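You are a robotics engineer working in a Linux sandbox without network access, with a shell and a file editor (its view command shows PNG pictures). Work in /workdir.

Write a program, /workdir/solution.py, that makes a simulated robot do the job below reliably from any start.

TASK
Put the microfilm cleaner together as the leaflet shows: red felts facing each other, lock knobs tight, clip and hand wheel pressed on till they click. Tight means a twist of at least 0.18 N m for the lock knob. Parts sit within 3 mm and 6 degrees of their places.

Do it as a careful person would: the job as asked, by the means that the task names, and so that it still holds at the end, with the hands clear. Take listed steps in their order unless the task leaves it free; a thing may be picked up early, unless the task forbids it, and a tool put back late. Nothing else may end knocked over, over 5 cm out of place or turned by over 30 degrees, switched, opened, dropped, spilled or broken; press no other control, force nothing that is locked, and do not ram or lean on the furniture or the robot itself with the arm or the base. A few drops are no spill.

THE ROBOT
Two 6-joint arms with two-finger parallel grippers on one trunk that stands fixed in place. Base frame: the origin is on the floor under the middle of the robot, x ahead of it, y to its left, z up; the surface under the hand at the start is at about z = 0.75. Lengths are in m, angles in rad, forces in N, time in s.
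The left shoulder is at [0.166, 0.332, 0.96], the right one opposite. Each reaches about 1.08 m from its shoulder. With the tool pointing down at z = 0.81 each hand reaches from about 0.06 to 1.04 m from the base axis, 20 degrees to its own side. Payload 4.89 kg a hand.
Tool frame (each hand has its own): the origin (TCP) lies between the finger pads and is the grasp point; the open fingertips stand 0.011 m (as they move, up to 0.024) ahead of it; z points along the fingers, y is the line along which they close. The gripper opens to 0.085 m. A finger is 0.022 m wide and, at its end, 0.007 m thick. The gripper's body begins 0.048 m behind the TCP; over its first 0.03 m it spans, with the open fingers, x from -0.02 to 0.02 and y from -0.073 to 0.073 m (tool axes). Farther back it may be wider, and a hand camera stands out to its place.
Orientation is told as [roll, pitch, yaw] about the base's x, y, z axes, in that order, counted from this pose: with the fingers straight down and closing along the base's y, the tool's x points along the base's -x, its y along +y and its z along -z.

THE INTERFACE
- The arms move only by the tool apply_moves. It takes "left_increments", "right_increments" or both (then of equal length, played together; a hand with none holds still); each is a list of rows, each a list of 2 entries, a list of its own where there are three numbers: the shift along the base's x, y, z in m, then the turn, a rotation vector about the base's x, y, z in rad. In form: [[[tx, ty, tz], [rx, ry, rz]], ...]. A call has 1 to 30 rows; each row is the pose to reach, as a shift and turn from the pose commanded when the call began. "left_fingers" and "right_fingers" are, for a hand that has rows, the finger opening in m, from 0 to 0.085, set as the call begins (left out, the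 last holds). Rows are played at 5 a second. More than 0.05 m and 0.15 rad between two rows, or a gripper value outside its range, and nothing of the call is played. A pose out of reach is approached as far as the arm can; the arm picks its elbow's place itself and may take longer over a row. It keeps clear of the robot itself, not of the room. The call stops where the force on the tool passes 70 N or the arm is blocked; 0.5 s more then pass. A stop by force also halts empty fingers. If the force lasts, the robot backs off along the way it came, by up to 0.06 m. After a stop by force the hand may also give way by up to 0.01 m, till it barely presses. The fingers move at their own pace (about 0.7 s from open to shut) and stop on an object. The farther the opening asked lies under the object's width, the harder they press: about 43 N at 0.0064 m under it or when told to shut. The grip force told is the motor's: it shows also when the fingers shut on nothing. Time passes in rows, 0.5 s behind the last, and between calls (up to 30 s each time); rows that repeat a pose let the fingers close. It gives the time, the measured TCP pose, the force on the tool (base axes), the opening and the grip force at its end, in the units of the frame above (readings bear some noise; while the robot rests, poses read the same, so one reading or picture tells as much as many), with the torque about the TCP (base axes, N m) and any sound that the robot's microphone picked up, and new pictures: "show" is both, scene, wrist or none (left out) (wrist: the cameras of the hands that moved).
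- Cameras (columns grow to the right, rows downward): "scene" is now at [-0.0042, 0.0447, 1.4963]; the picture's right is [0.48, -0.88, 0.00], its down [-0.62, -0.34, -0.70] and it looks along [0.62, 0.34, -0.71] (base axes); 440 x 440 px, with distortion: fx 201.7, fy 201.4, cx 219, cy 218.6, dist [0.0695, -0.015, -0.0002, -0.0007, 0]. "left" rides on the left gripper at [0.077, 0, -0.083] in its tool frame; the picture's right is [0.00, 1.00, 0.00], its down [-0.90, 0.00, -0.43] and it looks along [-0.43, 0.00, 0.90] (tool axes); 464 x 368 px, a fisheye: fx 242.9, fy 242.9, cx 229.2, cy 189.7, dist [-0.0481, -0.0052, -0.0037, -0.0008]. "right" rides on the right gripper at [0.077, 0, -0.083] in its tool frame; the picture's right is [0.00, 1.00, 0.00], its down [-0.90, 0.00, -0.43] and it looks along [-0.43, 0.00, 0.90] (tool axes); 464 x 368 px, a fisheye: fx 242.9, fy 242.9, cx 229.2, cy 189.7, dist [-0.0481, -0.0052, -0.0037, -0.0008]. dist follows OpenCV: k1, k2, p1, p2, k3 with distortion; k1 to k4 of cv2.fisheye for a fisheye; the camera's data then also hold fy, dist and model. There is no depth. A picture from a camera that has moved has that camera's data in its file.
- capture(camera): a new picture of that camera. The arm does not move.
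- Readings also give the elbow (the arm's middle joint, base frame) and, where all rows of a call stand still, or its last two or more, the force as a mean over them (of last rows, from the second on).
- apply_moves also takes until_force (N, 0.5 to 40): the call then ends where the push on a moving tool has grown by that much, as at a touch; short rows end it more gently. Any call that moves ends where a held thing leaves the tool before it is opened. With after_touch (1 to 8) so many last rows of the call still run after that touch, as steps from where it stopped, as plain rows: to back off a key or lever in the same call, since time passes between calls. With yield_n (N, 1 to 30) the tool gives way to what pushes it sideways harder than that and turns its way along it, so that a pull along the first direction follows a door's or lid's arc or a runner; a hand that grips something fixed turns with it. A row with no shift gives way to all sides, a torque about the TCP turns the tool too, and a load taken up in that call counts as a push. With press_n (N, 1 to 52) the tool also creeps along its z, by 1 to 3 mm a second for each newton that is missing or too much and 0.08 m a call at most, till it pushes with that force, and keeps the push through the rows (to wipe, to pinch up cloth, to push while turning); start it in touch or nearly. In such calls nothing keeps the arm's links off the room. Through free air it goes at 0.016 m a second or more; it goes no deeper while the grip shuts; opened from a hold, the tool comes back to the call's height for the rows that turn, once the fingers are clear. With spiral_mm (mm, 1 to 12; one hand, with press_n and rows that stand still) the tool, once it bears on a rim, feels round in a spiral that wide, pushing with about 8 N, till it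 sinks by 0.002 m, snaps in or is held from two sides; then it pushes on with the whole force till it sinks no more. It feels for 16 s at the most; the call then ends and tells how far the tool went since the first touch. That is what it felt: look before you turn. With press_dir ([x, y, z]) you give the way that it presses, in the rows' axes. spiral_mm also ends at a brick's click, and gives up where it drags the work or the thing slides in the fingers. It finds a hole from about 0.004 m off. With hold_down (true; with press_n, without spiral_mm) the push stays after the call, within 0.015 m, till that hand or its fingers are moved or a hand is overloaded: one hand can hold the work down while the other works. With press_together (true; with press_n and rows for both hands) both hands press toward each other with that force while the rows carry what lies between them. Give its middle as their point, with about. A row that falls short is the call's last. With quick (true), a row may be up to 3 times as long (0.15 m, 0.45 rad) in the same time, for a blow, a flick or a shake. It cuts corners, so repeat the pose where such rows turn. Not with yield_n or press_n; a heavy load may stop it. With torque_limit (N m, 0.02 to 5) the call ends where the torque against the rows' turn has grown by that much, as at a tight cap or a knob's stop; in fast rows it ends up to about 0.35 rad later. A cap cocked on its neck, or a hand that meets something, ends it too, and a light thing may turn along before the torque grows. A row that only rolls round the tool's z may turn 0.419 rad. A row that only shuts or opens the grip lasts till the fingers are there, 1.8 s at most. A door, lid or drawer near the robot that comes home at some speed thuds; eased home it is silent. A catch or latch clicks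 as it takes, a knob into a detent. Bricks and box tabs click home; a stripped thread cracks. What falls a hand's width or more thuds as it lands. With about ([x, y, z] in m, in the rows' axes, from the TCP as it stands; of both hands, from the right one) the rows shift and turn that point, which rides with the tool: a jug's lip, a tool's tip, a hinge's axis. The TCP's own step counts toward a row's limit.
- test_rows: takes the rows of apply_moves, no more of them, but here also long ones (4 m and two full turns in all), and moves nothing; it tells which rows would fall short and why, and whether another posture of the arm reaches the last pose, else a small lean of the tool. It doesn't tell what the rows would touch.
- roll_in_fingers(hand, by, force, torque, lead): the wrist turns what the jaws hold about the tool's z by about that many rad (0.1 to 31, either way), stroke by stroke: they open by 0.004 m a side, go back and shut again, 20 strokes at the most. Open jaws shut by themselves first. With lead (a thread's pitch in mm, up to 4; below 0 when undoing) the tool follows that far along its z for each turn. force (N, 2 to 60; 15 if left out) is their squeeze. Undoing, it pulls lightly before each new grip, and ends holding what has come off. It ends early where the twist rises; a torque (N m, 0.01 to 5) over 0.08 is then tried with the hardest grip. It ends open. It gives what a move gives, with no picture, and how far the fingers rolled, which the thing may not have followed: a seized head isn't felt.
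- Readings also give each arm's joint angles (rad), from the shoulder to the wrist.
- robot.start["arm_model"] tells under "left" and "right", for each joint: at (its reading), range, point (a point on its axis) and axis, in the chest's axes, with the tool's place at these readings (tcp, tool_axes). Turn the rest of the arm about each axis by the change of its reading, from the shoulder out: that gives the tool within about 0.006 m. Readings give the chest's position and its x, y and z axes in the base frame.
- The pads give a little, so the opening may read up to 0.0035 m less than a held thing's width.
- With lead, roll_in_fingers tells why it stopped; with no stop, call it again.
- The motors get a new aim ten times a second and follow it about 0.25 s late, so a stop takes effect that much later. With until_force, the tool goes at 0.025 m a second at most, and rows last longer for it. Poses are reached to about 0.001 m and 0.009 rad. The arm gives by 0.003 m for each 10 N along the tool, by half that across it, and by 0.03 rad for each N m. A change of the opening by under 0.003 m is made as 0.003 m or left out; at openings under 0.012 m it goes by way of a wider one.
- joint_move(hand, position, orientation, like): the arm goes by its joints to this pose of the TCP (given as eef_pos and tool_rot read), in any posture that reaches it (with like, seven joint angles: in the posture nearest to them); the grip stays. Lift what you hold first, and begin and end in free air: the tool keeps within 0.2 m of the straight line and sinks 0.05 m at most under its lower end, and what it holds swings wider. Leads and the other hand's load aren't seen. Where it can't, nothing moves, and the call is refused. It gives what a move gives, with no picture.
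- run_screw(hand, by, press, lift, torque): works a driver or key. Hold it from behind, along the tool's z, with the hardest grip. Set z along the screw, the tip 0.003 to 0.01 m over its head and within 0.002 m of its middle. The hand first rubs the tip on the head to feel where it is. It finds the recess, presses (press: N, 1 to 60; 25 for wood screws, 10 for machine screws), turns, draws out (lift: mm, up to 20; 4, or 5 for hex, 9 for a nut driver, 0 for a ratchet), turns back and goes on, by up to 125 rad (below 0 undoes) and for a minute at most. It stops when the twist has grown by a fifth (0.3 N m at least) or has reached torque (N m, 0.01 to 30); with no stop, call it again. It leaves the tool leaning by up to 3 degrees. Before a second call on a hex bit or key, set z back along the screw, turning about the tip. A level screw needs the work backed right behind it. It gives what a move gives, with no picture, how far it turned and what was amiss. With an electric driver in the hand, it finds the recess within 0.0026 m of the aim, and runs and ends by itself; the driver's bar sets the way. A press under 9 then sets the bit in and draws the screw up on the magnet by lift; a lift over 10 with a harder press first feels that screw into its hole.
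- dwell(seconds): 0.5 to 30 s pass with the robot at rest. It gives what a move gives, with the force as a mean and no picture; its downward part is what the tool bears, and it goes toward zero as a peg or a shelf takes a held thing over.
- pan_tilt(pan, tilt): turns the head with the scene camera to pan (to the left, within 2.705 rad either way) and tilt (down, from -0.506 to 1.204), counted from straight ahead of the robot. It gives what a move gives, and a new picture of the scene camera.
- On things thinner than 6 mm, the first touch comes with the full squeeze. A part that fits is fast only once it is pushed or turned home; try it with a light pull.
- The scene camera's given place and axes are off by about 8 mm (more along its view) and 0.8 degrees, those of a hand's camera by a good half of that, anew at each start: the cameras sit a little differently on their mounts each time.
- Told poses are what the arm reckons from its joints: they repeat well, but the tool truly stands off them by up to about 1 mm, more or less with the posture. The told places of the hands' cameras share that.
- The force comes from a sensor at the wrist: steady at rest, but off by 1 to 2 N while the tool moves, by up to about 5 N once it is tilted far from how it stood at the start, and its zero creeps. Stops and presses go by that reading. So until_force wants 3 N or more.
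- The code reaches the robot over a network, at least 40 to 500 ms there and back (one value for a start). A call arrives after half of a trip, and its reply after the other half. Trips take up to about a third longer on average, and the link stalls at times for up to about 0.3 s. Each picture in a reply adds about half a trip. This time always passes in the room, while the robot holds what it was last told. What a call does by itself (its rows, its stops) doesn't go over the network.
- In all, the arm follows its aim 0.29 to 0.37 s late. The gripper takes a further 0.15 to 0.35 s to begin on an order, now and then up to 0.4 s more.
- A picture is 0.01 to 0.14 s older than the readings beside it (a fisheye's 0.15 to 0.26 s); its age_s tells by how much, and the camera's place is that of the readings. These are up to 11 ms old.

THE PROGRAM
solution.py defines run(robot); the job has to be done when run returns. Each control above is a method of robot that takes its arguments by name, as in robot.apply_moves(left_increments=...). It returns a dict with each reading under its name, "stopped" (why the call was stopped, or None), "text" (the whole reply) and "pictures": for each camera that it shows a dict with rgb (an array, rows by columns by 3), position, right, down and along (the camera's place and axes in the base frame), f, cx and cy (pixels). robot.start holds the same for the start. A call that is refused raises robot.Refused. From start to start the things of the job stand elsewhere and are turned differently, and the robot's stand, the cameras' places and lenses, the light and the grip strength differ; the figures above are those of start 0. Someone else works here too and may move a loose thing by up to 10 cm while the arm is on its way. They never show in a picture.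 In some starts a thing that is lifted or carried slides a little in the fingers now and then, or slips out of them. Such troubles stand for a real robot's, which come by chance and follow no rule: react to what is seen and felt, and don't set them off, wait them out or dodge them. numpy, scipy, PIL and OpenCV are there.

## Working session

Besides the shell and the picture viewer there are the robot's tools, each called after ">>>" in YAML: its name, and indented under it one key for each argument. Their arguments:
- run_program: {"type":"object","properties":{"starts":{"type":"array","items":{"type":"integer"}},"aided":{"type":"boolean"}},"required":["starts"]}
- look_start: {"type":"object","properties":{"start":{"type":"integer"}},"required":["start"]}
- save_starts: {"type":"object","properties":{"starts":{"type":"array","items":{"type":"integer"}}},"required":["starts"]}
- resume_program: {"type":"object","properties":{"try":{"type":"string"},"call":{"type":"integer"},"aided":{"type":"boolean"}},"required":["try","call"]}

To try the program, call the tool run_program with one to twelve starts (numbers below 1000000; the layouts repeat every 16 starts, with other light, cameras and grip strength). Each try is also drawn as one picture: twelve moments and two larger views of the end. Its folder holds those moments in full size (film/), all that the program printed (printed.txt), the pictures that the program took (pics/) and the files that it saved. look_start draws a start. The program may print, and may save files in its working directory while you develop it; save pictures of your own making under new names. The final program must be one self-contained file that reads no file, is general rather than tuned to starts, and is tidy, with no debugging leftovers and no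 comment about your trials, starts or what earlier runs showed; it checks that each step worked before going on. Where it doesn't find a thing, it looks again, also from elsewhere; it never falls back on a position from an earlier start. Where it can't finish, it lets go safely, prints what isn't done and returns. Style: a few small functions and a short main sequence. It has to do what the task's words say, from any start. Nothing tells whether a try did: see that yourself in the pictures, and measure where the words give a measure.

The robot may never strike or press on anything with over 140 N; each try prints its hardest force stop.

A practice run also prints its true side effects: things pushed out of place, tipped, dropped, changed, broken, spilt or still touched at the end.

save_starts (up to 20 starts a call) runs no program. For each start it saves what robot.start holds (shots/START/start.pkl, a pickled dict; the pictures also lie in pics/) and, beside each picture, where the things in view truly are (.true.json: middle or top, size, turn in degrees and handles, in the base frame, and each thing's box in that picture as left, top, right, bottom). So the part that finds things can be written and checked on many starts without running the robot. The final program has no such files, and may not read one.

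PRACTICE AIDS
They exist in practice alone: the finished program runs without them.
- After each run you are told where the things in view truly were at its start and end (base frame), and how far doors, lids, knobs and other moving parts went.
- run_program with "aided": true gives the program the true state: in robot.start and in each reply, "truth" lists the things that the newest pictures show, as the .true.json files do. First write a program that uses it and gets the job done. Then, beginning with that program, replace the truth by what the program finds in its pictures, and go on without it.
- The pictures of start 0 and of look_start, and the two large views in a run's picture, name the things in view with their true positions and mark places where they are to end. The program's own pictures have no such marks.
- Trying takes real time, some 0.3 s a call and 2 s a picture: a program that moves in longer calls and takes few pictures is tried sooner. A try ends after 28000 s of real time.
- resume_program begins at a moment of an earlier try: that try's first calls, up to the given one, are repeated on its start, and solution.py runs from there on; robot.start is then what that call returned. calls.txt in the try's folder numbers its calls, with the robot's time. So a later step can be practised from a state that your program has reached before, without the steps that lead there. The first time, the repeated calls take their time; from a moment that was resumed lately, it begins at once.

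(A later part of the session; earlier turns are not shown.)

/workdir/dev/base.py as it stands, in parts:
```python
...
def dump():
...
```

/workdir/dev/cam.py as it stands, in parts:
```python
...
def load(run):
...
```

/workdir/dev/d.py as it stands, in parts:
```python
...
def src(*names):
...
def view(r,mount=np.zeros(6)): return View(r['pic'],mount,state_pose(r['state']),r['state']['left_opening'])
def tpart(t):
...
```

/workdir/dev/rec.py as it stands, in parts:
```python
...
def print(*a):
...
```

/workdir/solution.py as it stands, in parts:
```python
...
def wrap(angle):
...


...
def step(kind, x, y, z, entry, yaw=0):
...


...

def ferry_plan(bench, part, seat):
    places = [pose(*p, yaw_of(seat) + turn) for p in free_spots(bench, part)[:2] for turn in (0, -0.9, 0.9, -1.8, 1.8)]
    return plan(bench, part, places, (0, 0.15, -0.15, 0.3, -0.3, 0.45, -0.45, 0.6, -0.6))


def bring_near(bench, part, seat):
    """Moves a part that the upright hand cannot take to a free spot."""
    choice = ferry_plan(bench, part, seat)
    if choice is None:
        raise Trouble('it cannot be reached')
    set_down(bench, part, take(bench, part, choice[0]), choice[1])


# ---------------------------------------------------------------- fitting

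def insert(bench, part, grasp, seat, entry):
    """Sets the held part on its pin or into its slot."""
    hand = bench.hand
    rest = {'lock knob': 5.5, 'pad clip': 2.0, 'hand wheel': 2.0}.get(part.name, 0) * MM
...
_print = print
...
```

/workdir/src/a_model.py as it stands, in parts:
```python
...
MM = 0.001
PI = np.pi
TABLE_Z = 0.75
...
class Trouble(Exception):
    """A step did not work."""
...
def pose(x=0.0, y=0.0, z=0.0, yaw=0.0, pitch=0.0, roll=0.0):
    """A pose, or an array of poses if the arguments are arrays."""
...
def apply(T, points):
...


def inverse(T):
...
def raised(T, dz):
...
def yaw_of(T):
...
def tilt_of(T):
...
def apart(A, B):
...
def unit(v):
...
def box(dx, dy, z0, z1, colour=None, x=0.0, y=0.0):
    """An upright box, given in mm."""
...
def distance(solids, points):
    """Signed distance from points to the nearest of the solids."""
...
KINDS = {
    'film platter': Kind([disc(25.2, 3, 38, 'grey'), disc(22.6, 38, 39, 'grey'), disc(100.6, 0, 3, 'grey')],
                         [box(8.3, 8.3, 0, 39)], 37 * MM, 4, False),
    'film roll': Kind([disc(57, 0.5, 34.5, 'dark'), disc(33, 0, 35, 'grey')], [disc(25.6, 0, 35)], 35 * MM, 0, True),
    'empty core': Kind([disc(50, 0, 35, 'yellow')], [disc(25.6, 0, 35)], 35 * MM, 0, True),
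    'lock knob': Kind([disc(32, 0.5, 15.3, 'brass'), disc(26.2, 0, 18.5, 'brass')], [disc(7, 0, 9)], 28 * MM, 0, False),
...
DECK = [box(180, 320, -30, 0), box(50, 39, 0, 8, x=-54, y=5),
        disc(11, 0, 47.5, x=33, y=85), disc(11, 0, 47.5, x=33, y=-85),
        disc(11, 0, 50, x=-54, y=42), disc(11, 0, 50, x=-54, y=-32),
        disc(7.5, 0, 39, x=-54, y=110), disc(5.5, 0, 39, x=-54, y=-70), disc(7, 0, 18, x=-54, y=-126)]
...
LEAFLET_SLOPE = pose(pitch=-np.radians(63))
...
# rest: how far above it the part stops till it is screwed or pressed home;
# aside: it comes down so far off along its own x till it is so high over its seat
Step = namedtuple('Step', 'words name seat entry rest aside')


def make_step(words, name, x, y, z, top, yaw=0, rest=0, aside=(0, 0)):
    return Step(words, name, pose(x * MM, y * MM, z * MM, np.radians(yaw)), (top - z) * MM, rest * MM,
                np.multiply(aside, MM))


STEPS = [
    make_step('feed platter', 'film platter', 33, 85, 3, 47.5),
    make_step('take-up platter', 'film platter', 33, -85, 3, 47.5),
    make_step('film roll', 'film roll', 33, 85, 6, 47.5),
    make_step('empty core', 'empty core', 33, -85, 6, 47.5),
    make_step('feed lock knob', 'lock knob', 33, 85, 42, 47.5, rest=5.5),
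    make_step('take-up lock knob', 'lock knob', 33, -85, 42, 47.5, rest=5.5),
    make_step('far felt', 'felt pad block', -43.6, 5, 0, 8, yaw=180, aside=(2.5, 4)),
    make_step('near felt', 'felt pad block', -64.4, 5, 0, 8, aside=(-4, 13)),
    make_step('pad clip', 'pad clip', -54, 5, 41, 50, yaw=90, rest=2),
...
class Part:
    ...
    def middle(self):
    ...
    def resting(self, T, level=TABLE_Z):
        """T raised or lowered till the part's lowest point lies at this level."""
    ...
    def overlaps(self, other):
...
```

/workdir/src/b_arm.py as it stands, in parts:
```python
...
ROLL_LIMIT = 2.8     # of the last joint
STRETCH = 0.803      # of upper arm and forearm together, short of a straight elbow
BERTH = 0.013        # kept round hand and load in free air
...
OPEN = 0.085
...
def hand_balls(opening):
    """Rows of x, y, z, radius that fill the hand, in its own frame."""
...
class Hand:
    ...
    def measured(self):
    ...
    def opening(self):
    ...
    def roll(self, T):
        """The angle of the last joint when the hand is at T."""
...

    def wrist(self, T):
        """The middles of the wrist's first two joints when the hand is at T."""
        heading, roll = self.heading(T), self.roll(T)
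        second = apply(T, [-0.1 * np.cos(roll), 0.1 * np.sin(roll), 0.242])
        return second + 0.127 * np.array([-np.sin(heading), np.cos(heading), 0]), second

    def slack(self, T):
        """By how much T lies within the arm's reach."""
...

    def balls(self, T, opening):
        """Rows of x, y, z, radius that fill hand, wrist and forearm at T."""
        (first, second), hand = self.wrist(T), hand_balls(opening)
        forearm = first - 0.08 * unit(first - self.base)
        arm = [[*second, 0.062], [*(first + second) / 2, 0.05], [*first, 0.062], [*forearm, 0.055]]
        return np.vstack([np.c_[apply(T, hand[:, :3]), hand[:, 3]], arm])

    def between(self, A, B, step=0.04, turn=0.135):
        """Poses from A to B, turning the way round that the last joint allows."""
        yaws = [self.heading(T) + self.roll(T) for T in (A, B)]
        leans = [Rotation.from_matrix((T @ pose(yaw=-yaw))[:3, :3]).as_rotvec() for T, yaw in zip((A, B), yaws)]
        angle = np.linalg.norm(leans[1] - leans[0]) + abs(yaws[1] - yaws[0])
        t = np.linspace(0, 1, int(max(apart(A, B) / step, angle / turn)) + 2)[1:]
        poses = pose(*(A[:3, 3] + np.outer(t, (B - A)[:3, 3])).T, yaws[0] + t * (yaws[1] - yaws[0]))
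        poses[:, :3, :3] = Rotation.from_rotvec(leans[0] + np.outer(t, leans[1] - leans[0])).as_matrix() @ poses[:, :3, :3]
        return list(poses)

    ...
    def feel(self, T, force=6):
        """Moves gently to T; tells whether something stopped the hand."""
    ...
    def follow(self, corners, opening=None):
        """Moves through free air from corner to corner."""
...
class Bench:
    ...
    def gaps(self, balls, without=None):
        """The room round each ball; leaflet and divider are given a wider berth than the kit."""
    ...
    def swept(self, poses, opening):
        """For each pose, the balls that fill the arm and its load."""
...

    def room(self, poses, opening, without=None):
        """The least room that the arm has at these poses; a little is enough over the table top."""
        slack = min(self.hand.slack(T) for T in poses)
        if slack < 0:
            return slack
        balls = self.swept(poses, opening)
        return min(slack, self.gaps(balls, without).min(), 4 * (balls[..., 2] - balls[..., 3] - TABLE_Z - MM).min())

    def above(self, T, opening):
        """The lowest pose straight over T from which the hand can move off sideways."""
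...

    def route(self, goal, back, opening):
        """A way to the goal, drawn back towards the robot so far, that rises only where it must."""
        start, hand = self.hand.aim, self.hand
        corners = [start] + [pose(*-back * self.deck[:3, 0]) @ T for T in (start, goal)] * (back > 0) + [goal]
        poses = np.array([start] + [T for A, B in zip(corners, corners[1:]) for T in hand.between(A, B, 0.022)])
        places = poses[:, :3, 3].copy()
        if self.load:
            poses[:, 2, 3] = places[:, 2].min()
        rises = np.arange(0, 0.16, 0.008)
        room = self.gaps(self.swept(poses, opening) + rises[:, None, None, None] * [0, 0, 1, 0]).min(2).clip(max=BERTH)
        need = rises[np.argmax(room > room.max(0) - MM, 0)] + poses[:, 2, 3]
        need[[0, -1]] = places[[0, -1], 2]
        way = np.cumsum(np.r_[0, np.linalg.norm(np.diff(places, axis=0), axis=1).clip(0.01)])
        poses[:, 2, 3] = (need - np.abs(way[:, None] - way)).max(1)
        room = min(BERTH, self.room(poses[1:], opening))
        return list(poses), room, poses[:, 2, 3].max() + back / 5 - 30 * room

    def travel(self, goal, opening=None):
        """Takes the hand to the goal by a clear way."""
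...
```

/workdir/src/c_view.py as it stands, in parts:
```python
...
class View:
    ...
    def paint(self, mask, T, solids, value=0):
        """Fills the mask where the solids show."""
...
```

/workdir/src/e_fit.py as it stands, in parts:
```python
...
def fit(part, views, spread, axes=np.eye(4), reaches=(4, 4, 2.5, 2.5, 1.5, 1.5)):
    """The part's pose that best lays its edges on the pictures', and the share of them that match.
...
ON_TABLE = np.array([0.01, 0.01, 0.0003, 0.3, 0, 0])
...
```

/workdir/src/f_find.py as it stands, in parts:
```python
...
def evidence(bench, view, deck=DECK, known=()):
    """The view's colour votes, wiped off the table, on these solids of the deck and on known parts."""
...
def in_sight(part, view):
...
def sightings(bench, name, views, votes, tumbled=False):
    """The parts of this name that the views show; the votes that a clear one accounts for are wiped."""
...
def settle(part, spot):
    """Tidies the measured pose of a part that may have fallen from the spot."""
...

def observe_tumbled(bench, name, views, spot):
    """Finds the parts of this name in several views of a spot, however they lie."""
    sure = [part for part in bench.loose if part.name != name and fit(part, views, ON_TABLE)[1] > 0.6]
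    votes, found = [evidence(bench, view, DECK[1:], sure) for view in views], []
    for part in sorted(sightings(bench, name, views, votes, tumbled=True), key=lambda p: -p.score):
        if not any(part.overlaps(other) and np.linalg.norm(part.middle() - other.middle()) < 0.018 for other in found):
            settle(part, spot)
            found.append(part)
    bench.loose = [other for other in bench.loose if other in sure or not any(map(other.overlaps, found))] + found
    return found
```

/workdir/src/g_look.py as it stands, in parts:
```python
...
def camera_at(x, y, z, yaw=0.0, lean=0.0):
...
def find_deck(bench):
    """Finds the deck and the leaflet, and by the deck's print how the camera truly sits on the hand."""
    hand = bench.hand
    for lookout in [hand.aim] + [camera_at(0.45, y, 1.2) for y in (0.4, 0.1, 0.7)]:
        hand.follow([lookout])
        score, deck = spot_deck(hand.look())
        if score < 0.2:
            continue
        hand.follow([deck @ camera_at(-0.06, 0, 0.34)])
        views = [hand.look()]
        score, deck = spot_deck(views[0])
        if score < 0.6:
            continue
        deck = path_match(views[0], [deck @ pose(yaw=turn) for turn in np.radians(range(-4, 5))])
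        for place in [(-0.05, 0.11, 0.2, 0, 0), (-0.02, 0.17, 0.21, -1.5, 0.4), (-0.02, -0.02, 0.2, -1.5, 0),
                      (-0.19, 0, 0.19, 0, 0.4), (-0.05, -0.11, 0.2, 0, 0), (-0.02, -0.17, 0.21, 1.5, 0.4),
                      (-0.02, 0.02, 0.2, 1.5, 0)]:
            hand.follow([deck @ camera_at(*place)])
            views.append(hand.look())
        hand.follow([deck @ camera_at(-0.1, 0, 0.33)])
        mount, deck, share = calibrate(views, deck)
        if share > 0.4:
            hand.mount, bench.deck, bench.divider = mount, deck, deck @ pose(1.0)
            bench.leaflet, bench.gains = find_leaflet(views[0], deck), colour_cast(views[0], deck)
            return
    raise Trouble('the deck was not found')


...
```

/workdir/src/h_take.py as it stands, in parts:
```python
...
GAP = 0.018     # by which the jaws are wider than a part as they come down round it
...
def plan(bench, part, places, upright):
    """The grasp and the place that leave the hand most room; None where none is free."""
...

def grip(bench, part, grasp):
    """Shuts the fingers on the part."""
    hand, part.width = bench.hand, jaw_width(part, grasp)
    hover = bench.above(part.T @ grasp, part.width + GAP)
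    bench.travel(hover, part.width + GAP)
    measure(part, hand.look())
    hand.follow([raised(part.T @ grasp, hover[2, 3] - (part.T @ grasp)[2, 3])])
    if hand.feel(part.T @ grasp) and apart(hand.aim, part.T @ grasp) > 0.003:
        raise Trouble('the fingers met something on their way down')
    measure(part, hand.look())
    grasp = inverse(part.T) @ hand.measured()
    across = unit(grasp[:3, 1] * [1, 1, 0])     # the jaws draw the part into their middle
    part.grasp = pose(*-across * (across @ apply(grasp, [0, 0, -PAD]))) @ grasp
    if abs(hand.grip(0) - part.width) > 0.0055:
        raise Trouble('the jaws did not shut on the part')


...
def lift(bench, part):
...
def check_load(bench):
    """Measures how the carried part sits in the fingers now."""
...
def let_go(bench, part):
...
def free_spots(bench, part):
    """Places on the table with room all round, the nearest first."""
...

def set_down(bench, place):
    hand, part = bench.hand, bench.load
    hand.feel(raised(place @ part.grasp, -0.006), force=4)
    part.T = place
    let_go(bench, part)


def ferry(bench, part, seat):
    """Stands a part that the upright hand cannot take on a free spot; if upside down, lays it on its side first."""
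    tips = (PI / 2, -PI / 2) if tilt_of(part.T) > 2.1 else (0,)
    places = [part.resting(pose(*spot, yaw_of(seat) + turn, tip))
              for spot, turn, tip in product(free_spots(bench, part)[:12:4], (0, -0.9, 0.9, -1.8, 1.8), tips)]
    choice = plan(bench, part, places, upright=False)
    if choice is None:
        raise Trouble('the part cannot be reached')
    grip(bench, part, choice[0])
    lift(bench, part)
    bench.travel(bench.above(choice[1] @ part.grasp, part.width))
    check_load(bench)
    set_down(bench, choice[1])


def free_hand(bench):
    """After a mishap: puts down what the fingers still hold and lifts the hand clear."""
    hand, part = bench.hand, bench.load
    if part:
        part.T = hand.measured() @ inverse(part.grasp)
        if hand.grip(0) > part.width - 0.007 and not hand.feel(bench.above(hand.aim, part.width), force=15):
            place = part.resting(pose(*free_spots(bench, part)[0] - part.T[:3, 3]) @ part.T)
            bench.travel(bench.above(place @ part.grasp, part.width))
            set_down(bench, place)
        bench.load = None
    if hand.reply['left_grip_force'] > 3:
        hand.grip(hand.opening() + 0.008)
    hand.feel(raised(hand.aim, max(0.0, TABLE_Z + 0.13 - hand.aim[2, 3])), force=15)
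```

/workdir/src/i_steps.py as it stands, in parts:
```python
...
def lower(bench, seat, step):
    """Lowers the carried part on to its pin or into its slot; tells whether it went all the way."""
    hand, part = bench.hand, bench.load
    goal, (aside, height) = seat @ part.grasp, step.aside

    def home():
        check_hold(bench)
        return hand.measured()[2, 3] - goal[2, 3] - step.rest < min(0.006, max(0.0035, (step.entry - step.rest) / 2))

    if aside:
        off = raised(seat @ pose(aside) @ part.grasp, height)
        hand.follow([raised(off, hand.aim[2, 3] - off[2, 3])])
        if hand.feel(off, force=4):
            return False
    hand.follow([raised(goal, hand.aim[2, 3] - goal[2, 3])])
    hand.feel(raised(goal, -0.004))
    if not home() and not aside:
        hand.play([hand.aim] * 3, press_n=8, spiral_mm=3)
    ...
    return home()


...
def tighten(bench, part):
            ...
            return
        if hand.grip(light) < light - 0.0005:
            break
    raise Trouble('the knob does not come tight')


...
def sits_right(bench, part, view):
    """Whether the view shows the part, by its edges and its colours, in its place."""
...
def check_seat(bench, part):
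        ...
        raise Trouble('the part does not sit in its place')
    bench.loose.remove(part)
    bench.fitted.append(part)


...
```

```bash
cd /workdir && python3 - <<'E'
import re
def sub(f,a,b):
    s=open(f).read(); assert a in s,(f,a); open(f,'w').write(s.replace(a,b))
f='src/a_model.py'
sub(f,'''home;
# aside: it comes down so far off along its own x till it is so high over its seat
Step = namedtuple('Step', 'words name seat entry rest aside')''','''home
Step = namedtuple('Step', 'words name seat entry rest')''')
sub(f,''', rest=0, aside=(0, 0)):''',', rest=0):')
sub(f,''' rest * MM,
                np.multiply(aside, MM))''',' rest * MM)')
sub(f,', aside=(2.5, 4)','');sub(f,', aside=(-4, 13)','')
f='src/i_steps.py'
sub(f,"goal, (aside, height) = seat @ part.grasp, step.aside","goal, felt = seat @ part.grasp, part.name == 'felt pad block'")
sub(f,'''    if aside:
        off = raised(seat @ pose(aside) @ part.grasp, height)
''','''    if felt:    # down past the other felt at a distance, then up to its face
        off = seat @ pose(-0.004, 0, step.entry + 0.005) @ part.grasp
''')
sub(f,"not home() and not aside","not home() and not felt")
sub(f,'''        if hand.grip(light) < light - 0.0005:
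            break
''','''        hand.grip(light)
''')
sub(f,'''    bench.loose.remove(part)
    bench.fitted.append(part)
''','''    view.paint(view.clear, part.T, part.kind.solids)
    if part.step.words == 'near felt' and not sits_right(bench, bench.fitted[-1], view):
        bench.target = bench.fitted.pop()
        raise Trouble('the far felt has been pushed out of its place')
    bench.loose.remove(part)
    bench.fitted.append(part)
''')
sub(f,'''        if choice is None:
            return ferry(bench, part, bench.deck @ step.seat)
''','''        if choice is None:
            ferry(bench, part, bench.deck @ step.seat)
            return
''')
sub('src/g_look.py','share > 0.4','share > 0.3')
f='src/f_find.py'
s=open(f).read(); i=s.index('def observe_tumbled')
open(f,'w').write(s[:i]+'''def observe_closely(bench, name, views, spot):
    """The parts of this name that several views of a spot show, however they lie."""
    sure = []
    for part in bench.loose:
        T, match = fit(part, views, ON_TABLE)
        if match > 0.65 and sum(in_sight(part, view) for view in views) > 1:
            part.T, part.views = T, list(views)
            sure.append(part)
    votes, fallen = [evidence(bench, view, DECK[1:], sure) for view in views], []
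    for part in sorted(sightings(bench, name, views, votes, tumbled=True), key=lambda part: -part.score):
        if all(np.linalg.norm(part.middle() - other.middle()) > 0.018 for other in sure + fallen):
            settle(part, spot)
            fallen.append(part)
    bench.loose = [part for part in bench.loose if part in sure or not any(map(part.overlaps, fallen))] + fallen
    return [part for part in sure + fallen if part.name == name]
''')
sub('src/g_look.py','observe_tumbled','observe_closely')
f='src/h_take.py'
s=open(f).read(); i=s.index('def set_down')
open(f,'w').write(s[:i]+'''def set_down(bench, place):
    hand, part = bench.hand, bench.load
    hand.feel(raised(place @ part.grasp, -0.006), force=4)
    part.T = place
    let_go(bench, part)


def ferry(bench, part, seat):
    """Stands a part that the upright hand cannot take on a free spot; if upside down, lays it on its side first."""
    tumbled, tips = tilt_of(part.T) > 0.1, (PI / 2, -PI / 2) if tilt_of(part.T) > 2.1 else (0,)
    places = [part.resting(pose(*spot, yaw_of(seat) + turn, tip))
              for spot, turn, tip in product(free_spots(bench, part)[:12:4], (0, -0.9, 0.9, -1.8, 1.8), tips)]
    choice = plan(bench, part, places, upright=False)
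    if choice is None:
        raise Trouble('the part cannot be reached')
    grip(bench, part, choice[0])
    lift(bench, part)
    bench.travel(bench.above(choice[1] @ part.grasp, part.width))
    check_load(bench)
    set_down(bench, choice[1])
    bench.target = part if tumbled else None


def put_by(bench):
    """Sets the carried part down on a free spot, the way up that it is."""
    part = bench.load
    for spot, turn in product(free_spots(bench, part), (0, 1, -1, 2, -2)):
        place = part.resting(pose(*spot, turn) @ pose(*-part.T[:3, 3]) @ part.T)
        T = raised(place @ part.grasp, 0.01)
        if abs(bench.hand.roll(T)) < 1.5 and bench.room([T], part.width + GAP) > BERTH:
            bench.travel(bench.above(T, part.width))
            return set_down(bench, place)


def free_hand(bench):
    """After a mishap: puts down what the fingers still hold and lifts the hand clear."""
    hand, part = bench.hand, bench.load
    if part:
        part.T = hand.measured() @ inverse(part.grasp)
        if hand.grip(0) > part.width - 0.007 and not hand.feel(bench.above(hand.aim, part.width), force=15):
            put_by(bench)
        bench.load = None
    if hand.reply['left_grip_force'] > 3:
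        hand.grip(hand.opening() + 0.008)
    hand.feel(raised(hand.aim, max(0.0, TABLE_Z + 0.13 - hand.aim[2, 3])), force=15)
''')
E
cat > dev/fake.py <<'E'
"""kinematic dry run: python3 dev/fake.py lay|rand|tumble first last"""
from d import *
from multiprocessing import Pool
LAY=pickle.load(open('dev/lays.pkl','rb'))
def one(a):
    mode,s=a; g=src(); P=g['Part']; rng=np.random.default_rng(s)
    class R:
        class Refused(Exception): pass
    st=pickle.load(open(f'shots/{s%16}/start.pkl','rb')); r=R(); r.start=dict(st)
    hand=g['Hand'](r); b=g['Bench'](hand); L=LAY[s%16]
    c=([t['centre'] for t in L if t['name']=='cleaner deck']+[[0.61,0.4]])[0]
    b.deck=pose(c[0],c[1],0.78); b.divider=b.deck@pose(0.333)
    b.leaflet=([pose(*t['centre'][:2],0.75,np.radians(t['yaw']+90))@pose(-0.0965) for t in L if t['name']=='leaflet']+[b.deck@pose(0.1225,0,-0.03)])[0]@LEAFLET_SLOPE
    b.loose=[P(t['name'],tpart(t).T) for t in L if t['name'] in KINDS]
    def free(p,gap):
        h=apply(p.T,p.hull); return b.gaps(np.c_[h,0*h[:,0]],p).min()>gap and not any(p.overlaps(q) for q in b.loose if q is not p)
    if mode=='rand':
        b.loose=[]
        for k in STEPS:
            while True:
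                p=P(k.name,b.deck@pose(rng.uniform(-.235,.285),rng.uniform(-.52,.52),-.03,rng.uniform(-PI,PI)))
                if free(p,0.022) and distance([box(200,490,-50,50,x=220)],apply(inverse(b.deck)@p.T,p.hull)).min()>0: break
            b.loose.append(p)
    if mode=='tumble':
        for p in b.loose:
            if p.name in('pad clip','film platter'): continue
            T0=p.T
            for _ in range(100):
                sp=rng.integers(4)*PI/2 if p.name.startswith('felt') else rng.choice([0,PI])
                tip=PI/2 if p.name!='hand wheel' else 2.55
                p.T=p.resting(pose(*T0[:3,3]+rng.normal(size=3)*0.03,rng.uniform(-PI,PI),tip)@pose(yaw=sp if p.name!='hand wheel' else PI))
                if free(p,0.01): break
    out=[]; hi=[0]; rows=[0]
    def play(poses,opening=None,**o):
        prev=hand.aim
        for T in poses:
            an=np.linalg.norm(Rotation.from_matrix(T[:3,:3]@prev[:3,:3].T).as_rotvec())
            assert apart(T,prev)<0.05 and an<(0.419 if apart(T,prev)<0.002 else 0.15),(apart(T,prev),an); prev=T
            if hand.slack(T)<-0.005: out.append('SLACK%.3f'%hand.slack(T))
        rows[0]+=len(poses)+3; hand.aim=poses[-1]
        if b.load: hi[0]=max(hi[0],max(T[2,3] for T in poses)-b.load.kind.grip_z-0.75)
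        if opening is not None: hand.reply['left_opening']=opening if opening>0 or not b.target or 'press' in sys._getframe(3).f_code.co_name else b.target.width
        hand.heard='snap'; return 'torque_limit' in o
    hand.play=play; hand.measured=lambda:hand.aim; hand.look=lambda:None
    def locate(bench,step):
        p=min([p for p in b.loose if p.name==step.name],key=lambda p:apart(p.T,b.deck@step.seat)); n=0
        for T in g['viewpoints'](b,p.middle()):
            b.travel(T,OPEN); n+=1
            if mode!='tumble': break
        if n<(3 if mode=='tumble' else 1): out.append('NOVIEW')
        return p
    def check_seat(bench,p): b.travel(raised(hand.aim,0.02),0.06); b.loose.remove(p); b.fitted.append(p)
    fe=g['ferry']
    def ferry(bench,p,seat): fe(bench,p,seat); out.append(f"F:{p.name.split()[-1][:4]}{tilt_of(p.grasp):.1f}")
    def pr(*a):
        out.append('['+' '.join(a)+' '+str(np.round(apply(inverse(b.deck),b.target.middle())[:2]*1e3))+']'); p=b.target; p.T=b.deck@p.step.seat; b.load=None; b.loose.remove(p); b.fitted.append(p)
    g.update(locate=locate,check_seat=check_seat,ferry=ferry,measure=lambda *a:None,check_load=lambda *a:None,twist=lambda *a:True,print=pr)
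    t0=time.time(); hand.aim=b.deck@camera_at(-0.02,0.38,0.33,0,0.2)
    try: g['assemble'](b)
    except g['Trouble'] as e: out.append(str(e))
    return f"{s} {' '.join(out)} | hi {hi[0]*1e3:.0f} t {rows[0]/5:.0f} cpu {time.time()-t0:.0f}"
for s in Pool(2).imap(one,[(sys.argv[1],s) for s in range(int(sys.argv[2]),int(sys.argv[3]))]): print(s)
E
python3 dev/fake.py lay 0 16
```

```text
0 F:plat0.3 F:knob0.5 F:whee0.1 | hi 106 t 359 cpu 6
1  | hi 106 t 293 cpu 4
2 F:roll0.3 | hi 98 t 311 cpu 4
3 F:knob0.5 F:bloc0.5 | hi 98 t 330 cpu 6
4 F:knob0.3 F:roll0.3 | hi 98 t 336 cpu 6
5 [empty core: there is no clear way for the hand [258. 294.]] F:bloc0.2 | hi 106 t 297 cpu 5
6 F:knob0.2 | hi 106 t 312 cpu 4
7 F:core0.2 F:knob0.3 | hi 106 t 340 cpu 6
8 F:core0.2 F:bloc0.0 F:roll0.6 F:whee0.3 | hi 98 t 372 cpu 7
9 F:bloc0.0 | hi 106 t 312 cpu 5
10  | hi 106 t 296 cpu 4
11  | hi 106 t 296 cpu 4
12 F:roll0.1 | hi 106 t 314 cpu 5
13 F:whee0.1 | hi 106 t 311 cpu 4
14 F:roll0.2 F:bloc0.2 | hi 106 t 326 cpu 6
15  | hi 98 t 293 cpu 4
```

```bash
cd /workdir && python3 - <<'E'
s=open('dev/fake.py').read()
s=s.replace("    def pr(*a):\n","""    tr=b.travel
    def travel(goal,opening=None):
        try: tr(goal,opening)
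        except g['Trouble']:
            w=max(hand.opening(),opening or 0); f=lambda T:(np.round(apply(inverse(b.deck),T[:3,3])*1e3),round(tilt_of(T),2),round(hand.roll(T),2),round(b.room([T],w)*1e3,1))
            out.append(f"<{sys._getframe(1).f_code.co_name} {f(hand.aim)} -> {f(goal)} {[round(b.route(goal,k,w)[1]*1e3,1) for k in (0,.08,.16,.26)]}>".replace('np.float64','').replace('array','')); raise
    b.travel=travel
    def pr(*a):
""")
open('dev/fake.py','w').write(s)
E
python3 dev/fake.py lay 5 6; python3 dev/fake.py rand 0 30 | sed 's/F:[a-z]*[0-9.]*//g'
```

```text
5 <grip (([226., 299., 229.]), (0.2), (-0.65), (34.2)) -> (([258., 294.,  40.]), (0.0), (0.08), (5.7)) [(-20.4), (-21.7), (-21.7), (-21.2)]> [empty core: there is no clear way for the hand [258. 294.]] F:bloc0.2 | hi 106 t 297 cpu 5
0     | hi 106 t 378 cpu 8
1  | hi 106 t 291 cpu 4
2           the far felt could not be fitted | hi 106 t 311 cpu 15
3  | hi 98 t 298 cpu 5
4  | hi 106 t 287 cpu 3
5  | hi 98 t 314 cpu 5
6   | hi 98 t 345 cpu 6
7  | hi 106 t 312 cpu 5
8  | hi 98 t 311 cpu 4
9   | hi 106 t 353 cpu 8
10  | hi 98 t 319 cpu 6
11  | hi 98 t 291 cpu 3
12   | hi 98 t 335 cpu 5
13  | hi 106 t 318 cpu 5
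14   | hi 98 t 334 cpu 5
15  | hi 106 t 317 cpu 5
16   | hi 98 t 330 cpu 5
17  | hi 106 t 325 cpu 6
18  | hi 106 t 332 cpu 5
19  | hi 98 t 291 cpu 4
20   | hi 98 t 341 cpu 6
21  | hi 106 t 304 cpu 5
22  | hi 106 t 313 cpu 4
23  | hi 130 t 314 cpu 5
24  | hi 103 t 321 cpu 5
25   | hi 106 t 332 cpu 6
26   | hi 98 t 333 cpu 6
27             the near felt could not be fitted | hi 90 t 374 cpu 16
28  | hi 106 t 301 cpu 5
29    | hi 106 t 357 cpu 5
```

```bash
cd /workdir && cat > dev/sub.py <<'E'
def sub(f,a,b):
    f='/workdir/src/'+[x for x in __import__('os').listdir('/workdir/src') if x.startswith(f)][0]
    s=open(f).read(); assert s.count(a)==1,(f,s.count(a),a); open(f,'w').write(s.replace(a,b))
def cut(f,a,b,new):
    f='/workdir/src/'+[x for x in __import__('os').listdir('/workdir/src') if x.startswith(f)][0]
    s=open(f).read(); i=s.index(a); j=s.index(b,i) if b else len(s); open(f,'w').write(s[:i]+new+s[j:])
E
cd dev && python3 - <<'E'
from sub import *
cut('b_','    def wrist(','    def between','''    def balls(self, T, opening):
        """Rows of x, y, z, radius that fill wrist, forearm and hand at T; the first is the wrist's first joint."""
        heading, roll, hand = self.heading(T), self.roll(T), hand_balls(opening)
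        second = apply(T, [-0.1 * np.cos(roll), 0.1 * np.sin(roll), 0.242])
        first = second + 0.127 * np.array([-np.sin(heading), np.cos(heading), 0])
        forearm = first - 0.08 * unit(first - self.base)
        arm = [[*first, 0.062], [*(first + second) / 2, 0.05], [*second, 0.062], [*forearm, 0.055]]
        return np.vstack([arm, np.c_[apply(T, hand[:, :3]), hand[:, 3]]])

''')
cut('b_','    def room(','    def route','''    def clearance(self, balls, without=None):
        """The least room of each set of balls, to the end of the arm's reach too; a little is enough over the table."""
        span = np.linalg.norm(balls[..., 0, :3] - self.hand.base, axis=-1)
        table = 4 * ((balls[..., 2] - balls[..., 3]).min(-1) - TABLE_Z - MM)
        return np.min([self.gaps(balls, without).min(-1), table, 2 * (STRETCH - span), span - 0.2], 0)

    def room(self, poses, opening, without=None):
        """The least room that the arm has at these poses."""
        turn = ROLL_LIMIT - max(abs(self.hand.roll(T)) for T in poses)
        return min(turn, self.clearance(self.swept(poses, opening), without).min())

    def above(self, T, opening):
        """The lowest pose straight over T from which the hand can move off sideways."""
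        poses = [raised(T, dz) for dz in np.arange(0.01, 0.12, 0.005)]
        balls = self.swept(poses, opening)
        room = self.clearance(balls).clip(max=BERTH)
        room[(balls[..., 2] - balls[..., 3]).min(1) < TABLE_Z + 0.05] = -1
        return poses[np.argmax(room > room.max() - MM)]

''')
sub('b_',"room = self.gaps(self.swept(poses, opening) + rises[:, None, None, None] * [0, 0, 1, 0]).min(2).clip(max=BERTH)","room = self.clearance(self.swept(poses, opening) + rises[:, None, None, None] * [0, 0, 1, 0]).clip(max=BERTH)")
E
cd .. && sed -i "s/if hand.slack(T)<-0.005: out.append('SLACK%.3f'%hand.slack(T))/if np.linalg.norm(hand.balls(T,0.05)[0,:3]-hand.base)>0.808 or abs(hand.roll(T))>2.9: out.append('SLACK')/" dev/fake.py && python3 dev/fake.py lay 5 6; python3 dev/fake.py rand 2 3;  python3 dev/fake.py rand 27 28
```

```text
5 <grip (([226., 299., 229.]), (0.2), (-0.65), (36.4)) -> (([258., 294.,  40.]), (0.0), (0.08), (9.0)) [(-9.5), (-28.3), (-28.3), (-22.8)]> [empty core: there is no clear way for the hand [258. 294.]] F:bloc0.2 | hi 106 t 297 cpu 5
2 F:bloc0.0 F:bloc0.0 F:bloc0.0 F:bloc0.0 F:bloc0.0 F:bloc0.0 F:bloc0.0 F:bloc0.0 F:bloc0.0 F:bloc0.0 the far felt could not be fitted | hi 106 t 311 cpu 16
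27 F:knob0.1 F:knob0.2 F:bloc0.0 F:bloc0.0 F:bloc0.0 F:bloc0.0 F:bloc0.0 F:bloc0.0 F:bloc0.0 F:bloc0.0 F:bloc0.0 F:bloc0.0 the near felt could not be fitted | hi 90 t 373 cpu 18
```

```bash
cd /workdir && python3 - <<'E'
s=open('dev/fake.py').read()
s=s.replace("""{tilt_of(p.grasp):.1f}")""","""{tilt_of(p.grasp):.1f}"+(str((np.round(apply(inverse(b.deck),p.middle())*1e3),round(yaw_of(p.T),2),[(round(hand.roll(p.T@G),2),round(b.room([p.T@G],.048,p),3),round(b.room([g['seats'](b,p.step)[0]@G],.034,p),3)) for G,_ in g['grasps'](p,True)])).replace('np.float64','') if os.environ.get('V') else ''))""")
s=s.replace("            out.append(f\"<{sys","            if os.environ.get('V'): [print(f(T)) for T in b.route(goal,0,w)[0]]\n            out.append(f\"<{sys")
open('dev/fake.py','w').write(s)
E
V=1 python3 dev/fake.py lay 5 6 | sed 's/np.float64//g' | cut -c1-200; V=1 python3 dev/fake.py rand 2 3 | cut -c1-400
```

```text
(array([226., 299., 229.]), (0.2), (-0.65), (36.4))
(array([230., 298., 208.]), (0.18), (-0.57), (28.6))
(array([233., 298., 187.]), (0.16), (-0.48), (19.7))
(array([237., 297., 182.]), (0.13), (-0.4), (13.4))
(array([240., 297., 193.]), (0.11), (-0.32), (12.3))
(array([244., 296., 188.]), (0.09), (-0.24), (8.6))
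(array([247., 296., 167.]), (0.07), (-0.16), (7.5))
(array([251., 295., 145.]), (0.04), (-0.08), (4.3))
(array([254., 295., 124.]), (0.02), (0.0), (-2.1))
(array([258., 294., 103.]), (0.0), (0.08), (-9.5))
5 <grip (([226., 299., 229.]), (0.2), (-0.65), (36.4)) -> (([258., 294.,  40.]), (0.0), (0.08), (9.0)) [(-9.5), (-28.3), (-28.3), (-22.8)]> [empty core: there is no clear way for the hand [258. 294.]]
2 F:bloc0.0(array([-160.,  420.,  -10.]), (1.34), [((0.3), (0.093), (-0.105)), ((-2.84), (-0.039), (0.004))]) F:bloc0.0(array([-160.,  420.,  -10.]), (1.34), [((0.3), (0.093), (-0.105)), ((-2.84), (-0.039), (0.004))]) F:bloc0.0(array([-160.,  420.,  -10.]), (1.34), [((0.3), (0.093), (-0.105)), ((-2.84), (-0.039), (0.004))]) F:bloc0.0(array([-160.,  420.,  -10.]), (1.34), [((0.3), (0.093), (-0.105)
```

```bash
cd /workdir/dev && python3 - <<'E'
from sub import *
cut('b_','    def route(',None,'''    def route(self, goal, back, opening, berth):
        """A way to the goal, drawn back towards the robot so far, that rises only where it must."""
        start, hand = self.hand.aim, self.hand
        corners = [start] + [pose(*-back * self.deck[:3, 0]) @ T for T in (start, goal)] * (back > 0) + [goal]
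        poses = np.array([start] + [T for A, B in zip(corners, corners[1:]) for T in hand.between(A, B, 0.022)])
        places = poses[:, :3, 3].copy()
        if self.load:
            poses[:, 2, 3] = places[:, 2].min()
        rises = np.arange(0, 0.16, 0.008)
        room = self.clearance(self.swept(poses, opening) + rises[:, None, None, None] * [0, 0, 1, 0]).clip(max=berth)
        need = rises[np.argmax(room > room.max(0) - MM, 0)] + poses[:, 2, 3]
        need[[0, -1]] = places[[0, -1], 2]
        way = np.cumsum(np.r_[0, np.linalg.norm(np.diff(places, axis=0), axis=1).clip(0.01)])
        poses[:, 2, 3] = (need - np.abs(way[:, None] - way)).max(1)
        room = min(BERTH, self.room(poses[1:], opening))
        return list(poses), room, poses[:, 2, 3].max() + back / 5 - 30 * room

    def travel(self, goal, opening=None):
        """Takes the hand to the goal by a clear way."""
        width = max(self.hand.opening(), opening or 0)
        routes = []
        for berth, back in product((BERTH, BERTH / 2), (0, 0.08, 0.16, 0.26)):
            routes.append(self.route(goal, back, width, berth))
            poses, room, _ = min(routes, key=lambda route: route[2])
            if room > berth - MM and max(T[2, 3] for T in poses) < max(goal[2, 3], self.hand.aim[2, 3]) + 0.03:
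                break
        if room < min(0, self.room([self.hand.aim], width)):
            raise Trouble('there is no clear way for the hand')
        self.hand.follow(poses[::1 if self.load else 2] + [goal], opening)
''')
sub('h_',"def ferry(bench, part, seat):","def ferry(bench, part, seat):")
sub('h_',"""    places = [part.resting(pose(*spot, yaw_of(seat) + turn, tip))
""","""    places = [part.resting(pose(*spot, bench.hand.heading(pose(*spot)) + bench.hand.roll(seat) + turn, tip))
""")
E
cd .. && sed -i 's/b.route(goal,k,w)/b.route(goal,k,w,.013)/; s/b.route(goal,0,w)/b.route(goal,0,w,.013)/' dev/fake.py; python3 dev/fake.py lay 0 16 | grep -E "\[|could|SLACK|NOV"; python3 dev/fake.py rand 0 80 | grep -E "\[|could|SLACK|NOV"; python3 dev/fake.py tumble 0 16
```

```text
0 F:plat0.3 F:roll1.0 F:core1.0 [feed lock knob: the part cannot be reached [263. 301.]] F:knob0.5 F:bloc0.8 F:bloc0.8 F:roll0.8 F:roll0.8 F:whee2.1 [hand wheel: the part cannot be reached [  68. -310.]] | hi 106 t 677 cpu 17
1 [film roll: the part cannot be reached [ 187. -369.]] F:core1.0 F:knob0.5 F:knob1.0 F:bloc0.8 [near felt: the part cannot be reached [ 108. -274.]] F:roll1.0 F:roll0.8 F:whee2.1 F:whee1.0 | hi 106 t 675 cpu 17
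2 F:roll0.8 F:core0.8 F:knob0.5 F:knob1.0 F:bloc1.0 F:bloc0.8 F:roll0.8 [guide roller: the part cannot be reached [ 90. 437.]] F:whee2.1 F:whee0.8 | hi 98 t 715 cpu 14
3 F:roll1.0 F:core0.8 F:knob1.0 [take-up lock knob: the part cannot be reached [ 213. -373.]] [far felt: the part cannot be reached [ 276. -287.]] [near felt: the part cannot be reached [  80. -457.]] [dust roller: the part cannot be reached [ 33. 464.]] F:roll0.8 F:whee2.1 F:whee1.0 | hi 98 t 543 cpu 13
4 F:roll1.0 F:core0.8 F:knob1.0 [take-up lock knob: the part cannot be reached [ 171. -537.]] F:bloc0.8 F:bloc0.8 F:roll1.0 [guide roller: the part cannot be reached [191. 263.]] F:whee2.1 F:whee0.8 | hi 103 t 652 cpu 15
5 F:roll0.8 F:core1.0 F:knob0.5 F:knob0.8 F:bloc1.0 F:bloc1.0 F:roll0.8 F:roll0.8 F:whee2.1 F:whee0.8 | hi 106 t 772 cpu 16
6 F:roll0.8 F:core0.8 F:knob0.8 [take-up lock knob: the part cannot be reached [ 132. -473.]] F:bloc1.0 F:bloc0.8 F:roll0.8 F:roll0.8 F:whee2.1 F:whee0.8 | hi 98 t 692 cpu 17
7 F:roll0.8 F:core0.8 F:knob0.5 F:knob1.0 F:bloc0.8 [near felt: the part cannot be reached [  49. -536.]] F:roll0.8 [guide roller: the part cannot be reached [144. 426.]] F:whee2.4 [hand wheel: the part cannot be reached [  67. -370.]] | hi 98 t 607 cpu 16
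8 F:roll0.8 F:core0.8 F:knob0.5 F:knob0.8 [far felt: the part cannot be reached [-154.  -92.]] F:bloc1.0 F:roll0.8 [guide roller: the part cannot be reached [292. 266.]] [hand wheel: the part cannot be reached [ 197. -414.]] | hi 98 t 555 cpu 13
9 F:roll0.8 F:core0.8 [feed lock knob: the part cannot be reached [  62. -202.]] F:knob0.5 [far felt: the part cannot be reached [  91. -310.]] [near felt: the part cannot be reached [ 159. -368.]] F:roll0.8 F:roll0.8 F:whee2.1 F:whee0.8 | hi 106 t 602 cpu 14
10 F:roll0.8 F:core0.8 [feed lock knob: the part cannot be reached [211. 355.]] F:knob0.5 F:bloc1.0 F:bloc1.0 F:roll0.8 F:roll0.8 F:whee2.1 F:whee0.8 | hi 106 t 714 cpu 17
11 F:roll0.8 F:core0.8 [feed lock knob: the part cannot be reached [218. 310.]] F:knob0.5 F:bloc1.0 [near felt: the part cannot be reached [ 194. -430.]] F:roll1.0 [guide roller: the part cannot be reached [  4. 206.]] F:whee2.1 F:whee0.8 | hi 98 t 595 cpu 15
12 [film roll: the part cannot be reached [ 189. -376.]] F:core0.8 F:knob0.8 F:knob1.0 F:bloc1.0 F:bloc0.8 F:roll0.8 [guide roller: the part cannot be reached [278. 300.]] F:whee2.4 [hand wheel: the part cannot be reached [  98. -309.]] | hi 106 t 591 cpu 14
13 F:roll0.8 F:core1.0 F:knob1.0 F:knob0.5 F:bloc0.8 F:bloc0.8 F:roll0.8 F:roll0.8 F:whee2.1 F:whee0.8 | hi 98 t 757 cpu 17
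14 F:roll1.0 F:core0.8 F:knob0.8 F:knob0.5 F:bloc0.8 F:bloc1.0 [dust roller: the part cannot be reached [112. 306.]] F:roll0.8 F:whee2.1 [hand wheel: the part cannot be reached [  37. -401.]] | hi 106 t 666 cpu 15
15 F:roll1.0 F:core0.8 F:knob0.5 F:knob0.5 [far felt: the part cannot be reached [ 119. -307.]] F:bloc0.8 F:roll0.8 F:roll0.8 F:whee2.6 F:whee0.8 | hi 98 t 713 cpu 15
```

```bash
cd /workdir/dev && python3 - <<'E'
from sub import *
cut('h_','def ferry(','    grip(bench, part, choice[0])','''def ferry_plan(bench, part, seat):
    """How to stand the part up on a free spot; failing that, to lay it on its side, or to move it as it lies."""
    hand, spots = bench.hand, free_spots(bench, part)[:24:8]
    lying = pose(yaw=PI - np.arctan2(*part.T[1::-1, 2])) @ pose(*-part.T[:3, 3]) @ part.T
    for attitudes in [pose(yaw=hand.roll(seat))], [pose(pitch=-PI / 2), pose(yaw=PI, pitch=PI / 2)], [lying]:
        places = [part.resting(pose(*spot, hand.heading(pose(*spot)) + turn) @ attitude)
                  for spot, turn, attitude in product(spots, (0, -0.9, 0.9, -1.8, 1.8), attitudes)
                  if tilt_of(attitude) < tilt_of(part.T) + 0.01 and (attitude is lying or len(attitudes) == 1 or tilt_of(part.T) > 2)]
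        choice = plan(bench, part, places, upright=False) if places else None
        if choice:
            return choice
    raise Trouble('the part cannot be reached')


def ferry(bench, part, seat):
    """Moves a part that the upright hand cannot take to where it can."""
    tumbled, (grasp, place) = tilt_of(part.T) > 0.1, ferry_plan(bench, part, seat)
''')
sub('h_','''    for attitudes in [pose(yaw=hand.roll(seat))], [pose(pitch=-PI / 2), pose(yaw=PI, pitch=PI / 2)], [lying]:
''','''    on_side = [pose(pitch=-PI / 2), pose(yaw=PI, pitch=PI / 2)] if tilt_of(part.T) > 2 else []
    for attitudes in [pose(yaw=hand.roll(seat))], on_side, [lying] * (tilt_of(part.T) > 1):
''')
sub('h_','''attitudes)
                  if tilt_of(attitude) < tilt_of(part.T) + 0.01 and (attitude is lying or len(attitudes) == 1 or tilt_of(part.T) > 2)]''','attitudes)]')
sub('h_','[lying] * (tilt_of(part.T) > 1)','[lying] if tilt_of(part.T) > 1 else []')
sub('h_','grip(bench, part, choice[0])','grip(bench, part, grasp)')
sub('h_','bench.above(choice[1] @ part.grasp','bench.above(place @ part.grasp')
sub('h_','set_down(bench, choice[1])','set_down(bench, place)')
E
cd .. && python3 dev/fake.py tumble 0 32 | sed 's/F:[a-z]*[0-9.]* //g'
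```

```text
0 | hi 106 t 827 cpu 21
1 | hi 106 t 871 cpu 22
2 | hi 98 t 802 cpu 18
3 [far felt: the part cannot be reached [ 276. -287.]] | hi 98 t 806 cpu 20
4 | hi 103 t 836 cpu 20
5 | hi 106 t 765 cpu 18
6 | hi 98 t 784 cpu 20
7 | hi 98 t 835 cpu 21
8 | hi 98 t 886 cpu 25
9 | hi 106 t 859 cpu 20
10 | hi 98 t 801 cpu 18
11 | hi 98 t 854 cpu 20
12 | hi 106 t 833 cpu 19
13 | hi 98 t 751 cpu 17
14 | hi 106 t 798 cpu 19
15 | hi 98 t 831 cpu 18
16 | hi 106 t 822 cpu 20
17 | hi 106 t 789 cpu 20
18 | hi 98 t 801 cpu 21
19 [far felt: the part cannot be reached [ 270. -285.]] | hi 98 t 704 cpu 17
20 | hi 98 t 835 cpu 24
21 | hi 106 t 847 cpu 23
22 | hi 106 t 792 cpu 21
23 | hi 98 t 854 cpu 24
24 | hi 98 t 790 cpu 20
25 | hi 106 t 801 cpu 20
26 | hi 98 t 868 cpu 22
27 | hi 98 t 797 cpu 19
28 | hi 106 t 825 cpu 20
29 [near felt: the part cannot be reached [ 233. -285.]] | hi 98 t 731 cpu 19
30 | hi 106 t 755 cpu 18
31 | hi 98 t 791 cpu 19
```

```bash
cd /workdir && ls runs/012_start53 runs/012_start53/film | tr '\n' ' '; tail -c 600 runs/012_start53/printed.txt
cat > dev/rec.py <<'E'


# ---------------------------------------------------------------- DEV recorder
import pickle as _pickle, time as _time, traceback as _tb, sys as _sys
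REC = []
class Recorder:
    def __init__(s, robot):
        s._r = robot; s.start = robot.start; s.Refused = robot.Refused; s.last = robot.start; s.truth = robot.start.get('truth', []); s.n = 0
    def __getattr__(s, name):
        f = getattr(s._r, name)
        def call(**kw):
            s.n += 1
            o = f(**kw)
            if name == 'capture':
                s.truth = o.get('truth', []); fr = _sys._getframe(2); b = BENCH[0]
                REC.append(dict(tag=fr.f_code.co_name, pic=o['pictures'][kw['camera']], truth=s.truth, call=s.n,
                                loose=[(p.name, p.T.copy(), p.score) for p in b.loose], fitted=[(p.name, p.T.copy()) for p in b.fitted],
                                target=b.target and (b.target.name, b.target.T.copy(), b.target.grasp),
                                state={k: v for k, v in s.last.items() if k.startswith('left') or k == 'clock'}))
            elif name != 'test_rows':
                s.last = o
                if o.get('heard'): _log('   [heard]', o['clock'], o['heard'])
                F = np.linalg.norm(o['left_force'])
                if F > 30: _log('   [force]', o['clock'], o['left_force'], _sys._getframe(3).f_code.co_name, _sys._getframe(4).f_code.co_name)
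            return o
        return call
BENCH = [None]; ROB = [None]
_out = open('log.txt', 'w'); _print = print
def _log(*a): _print(*a, file=_out, flush=True)
def print(*a):
    r = ROB[0]; b = BENCH[0]
    s = ' '.join(map(str, a)).replace('the arm was stopped in', '').replace('(left hand)', '')
    _log('!!', s, 'call', r.n, 't', r.last['clock'], _uv(r.last['left_eef_pos']))
    if 'put together' not in s: _print(s[:200 if 'Not done' in s else 70])
def _uv(p): return np.round(apply(inverse(BENCH[0].deck), p) * 1e3) if BENCH[0].deck is not None else ''
def _true(part):
    ts = [t for t in ROB[0].truth if t['name'] == part.name]
    if not ts: return ''
    t = min(ts, key=lambda t: np.linalg.norm(part.middle() - t['centre'])); n = part.kind.symmetry
    H = BENCH[0].hand.measured(); dy = np.radians(t['yaw'] + 90 * part.name.startswith('felt')) - yaw_of(part.T)
    return f" | true {np.round(H[:3,:3].T @ (t['centre'] - part.middle()) / MM, 1)} tilt {t['tilt']}/{np.degrees(tilt_of(part.T)):.0f}" + (f" dyaw {np.degrees(wrap(dy * n) / n):.1f}" if n else '')
_FIT = [0]
def _wrap(name, after):
    f = globals()[name]
    def g(*a, **k):
        before = BENCH[0].load.grasp.copy() if BENCH[0] and BENCH[0].load else None
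        try: o = f(*a, **k)
        except Trouble:
            if name in ('measure', 'check_load'): _log('   ', name, 'failed, match', round(_FIT[0], 2), '#', len(REC) - 1, _true(BENCH[0].target))
            raise
        after(o, before, *a); return o
    globals()[name] = g
def _slide(before, b):
    D = b.load.grasp; G = inverse(before) @ D
    return '' if np.allclose(before, D) else f"SLID {np.round(apply(inverse(D), [0,0,0]) * 1e3 - apply(inverse(before), [0,0,0]) * 1e3, 1)} rot {np.round(np.degrees(Rotation.from_matrix(G[:3,:3]).as_rotvec()), 1)}"
_wrap('fit', lambda o, _, *a: _FIT.__setitem__(0, o[1]))
_wrap('inspect', lambda o, _, b, name, spot: _log(f"{name} t {b.hand.reply['clock']} call {ROB[0].n} #{len(REC) - 1} spot {_uv(spot)} ->", o and (f"{_uv(o.middle())} views {len(o.views)}" + _true(o)), 'loose', len(b.loose)))
_wrap('measure', lambda o, _, p, v: _log('    measure', round(_FIT[0], 2), _true(p)))
_wrap('check_load', lambda o, before, b: _log('    load', round(_FIT[0], 2), f'#{len(REC) - 1}', _slide(before, b), _true(b.load)))
_wrap('lower', lambda o, _, b, seat, step: _log('    lower', o, np.round((b.hand.measured() - seat @ b.load.grasp)[:3, 3] / MM - [0, 0, step.rest / MM], 1), 'call', ROB[0].n))
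_wrap('twist', lambda o, _, h, ax: _log('    twist', o, h.reply['left_ft_torque'], round(h.roll(h.aim), 2)))
_wrap('sits_right', lambda o, _, b, p, v: _log('    sits', o, round(_FIT[0], 2), f'#{len(REC) - 1}', _true(p)))
_wrap('ferry_plan', lambda o, _, b, p, s: _log('    ferry', round(tilt_of(p.T @ o[0]), 2), round(tilt_of(o[1] @ o[0]), 2), _uv(o[1][:3, 3])))
_wrap('calibrate', lambda o, _, *a: _log('calibrated', np.round(o[0] * 1e3, 1), round(o[2], 2)))
_Bench = Bench
def Bench(hand):
    BENCH[0] = _Bench(hand); return BENCH[0]
_run = run
def run(robot):
    r = ROB[0] = Recorder(robot); t0 = _time.process_time()
    try:
        _run(r)
    except Exception:
        _log(_tb.format_exc()); _print(_tb.format_exc()[-400:])
    b = BENCH[0]; _log('END clock', r.last['clock'], 'cpu', round(_time.process_time() - t0, 1))
    _pickle.dump(dict(rec=REC, extra=dict(mount=b.hand.mount, deck=b.deck, leaflet=b.leaflet, divider=b.divider, gains=b.gains)), open('rec.pkl', 'wb'))
E
cat src/*.py dev/rec.py > solution.py && python3 -c "import ast;ast.parse(open('solution.py').read())" && df -h /workdir | tail -1; du -sh runs
```

```text
runs/012_start53: calls.txt film film.png log.txt pics printed.txt rec.pkl solution.py  runs/012_start53/film: 00_0s.png 01_28s.png 02_70s.png 03_95s.png 04_123s.png 05_180s.png 06_225s.png 07_323s.png 08_405s.png 09_508s.png 10_699s.png 11_769s.png TROUBLE film platter it is no longer where it was seen 61.3 [138. 287.  43.]
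END clock 767.8 cpu 15.4
/dev/vda        252G  2.8G   79G   4% /
1.4G	runs
```

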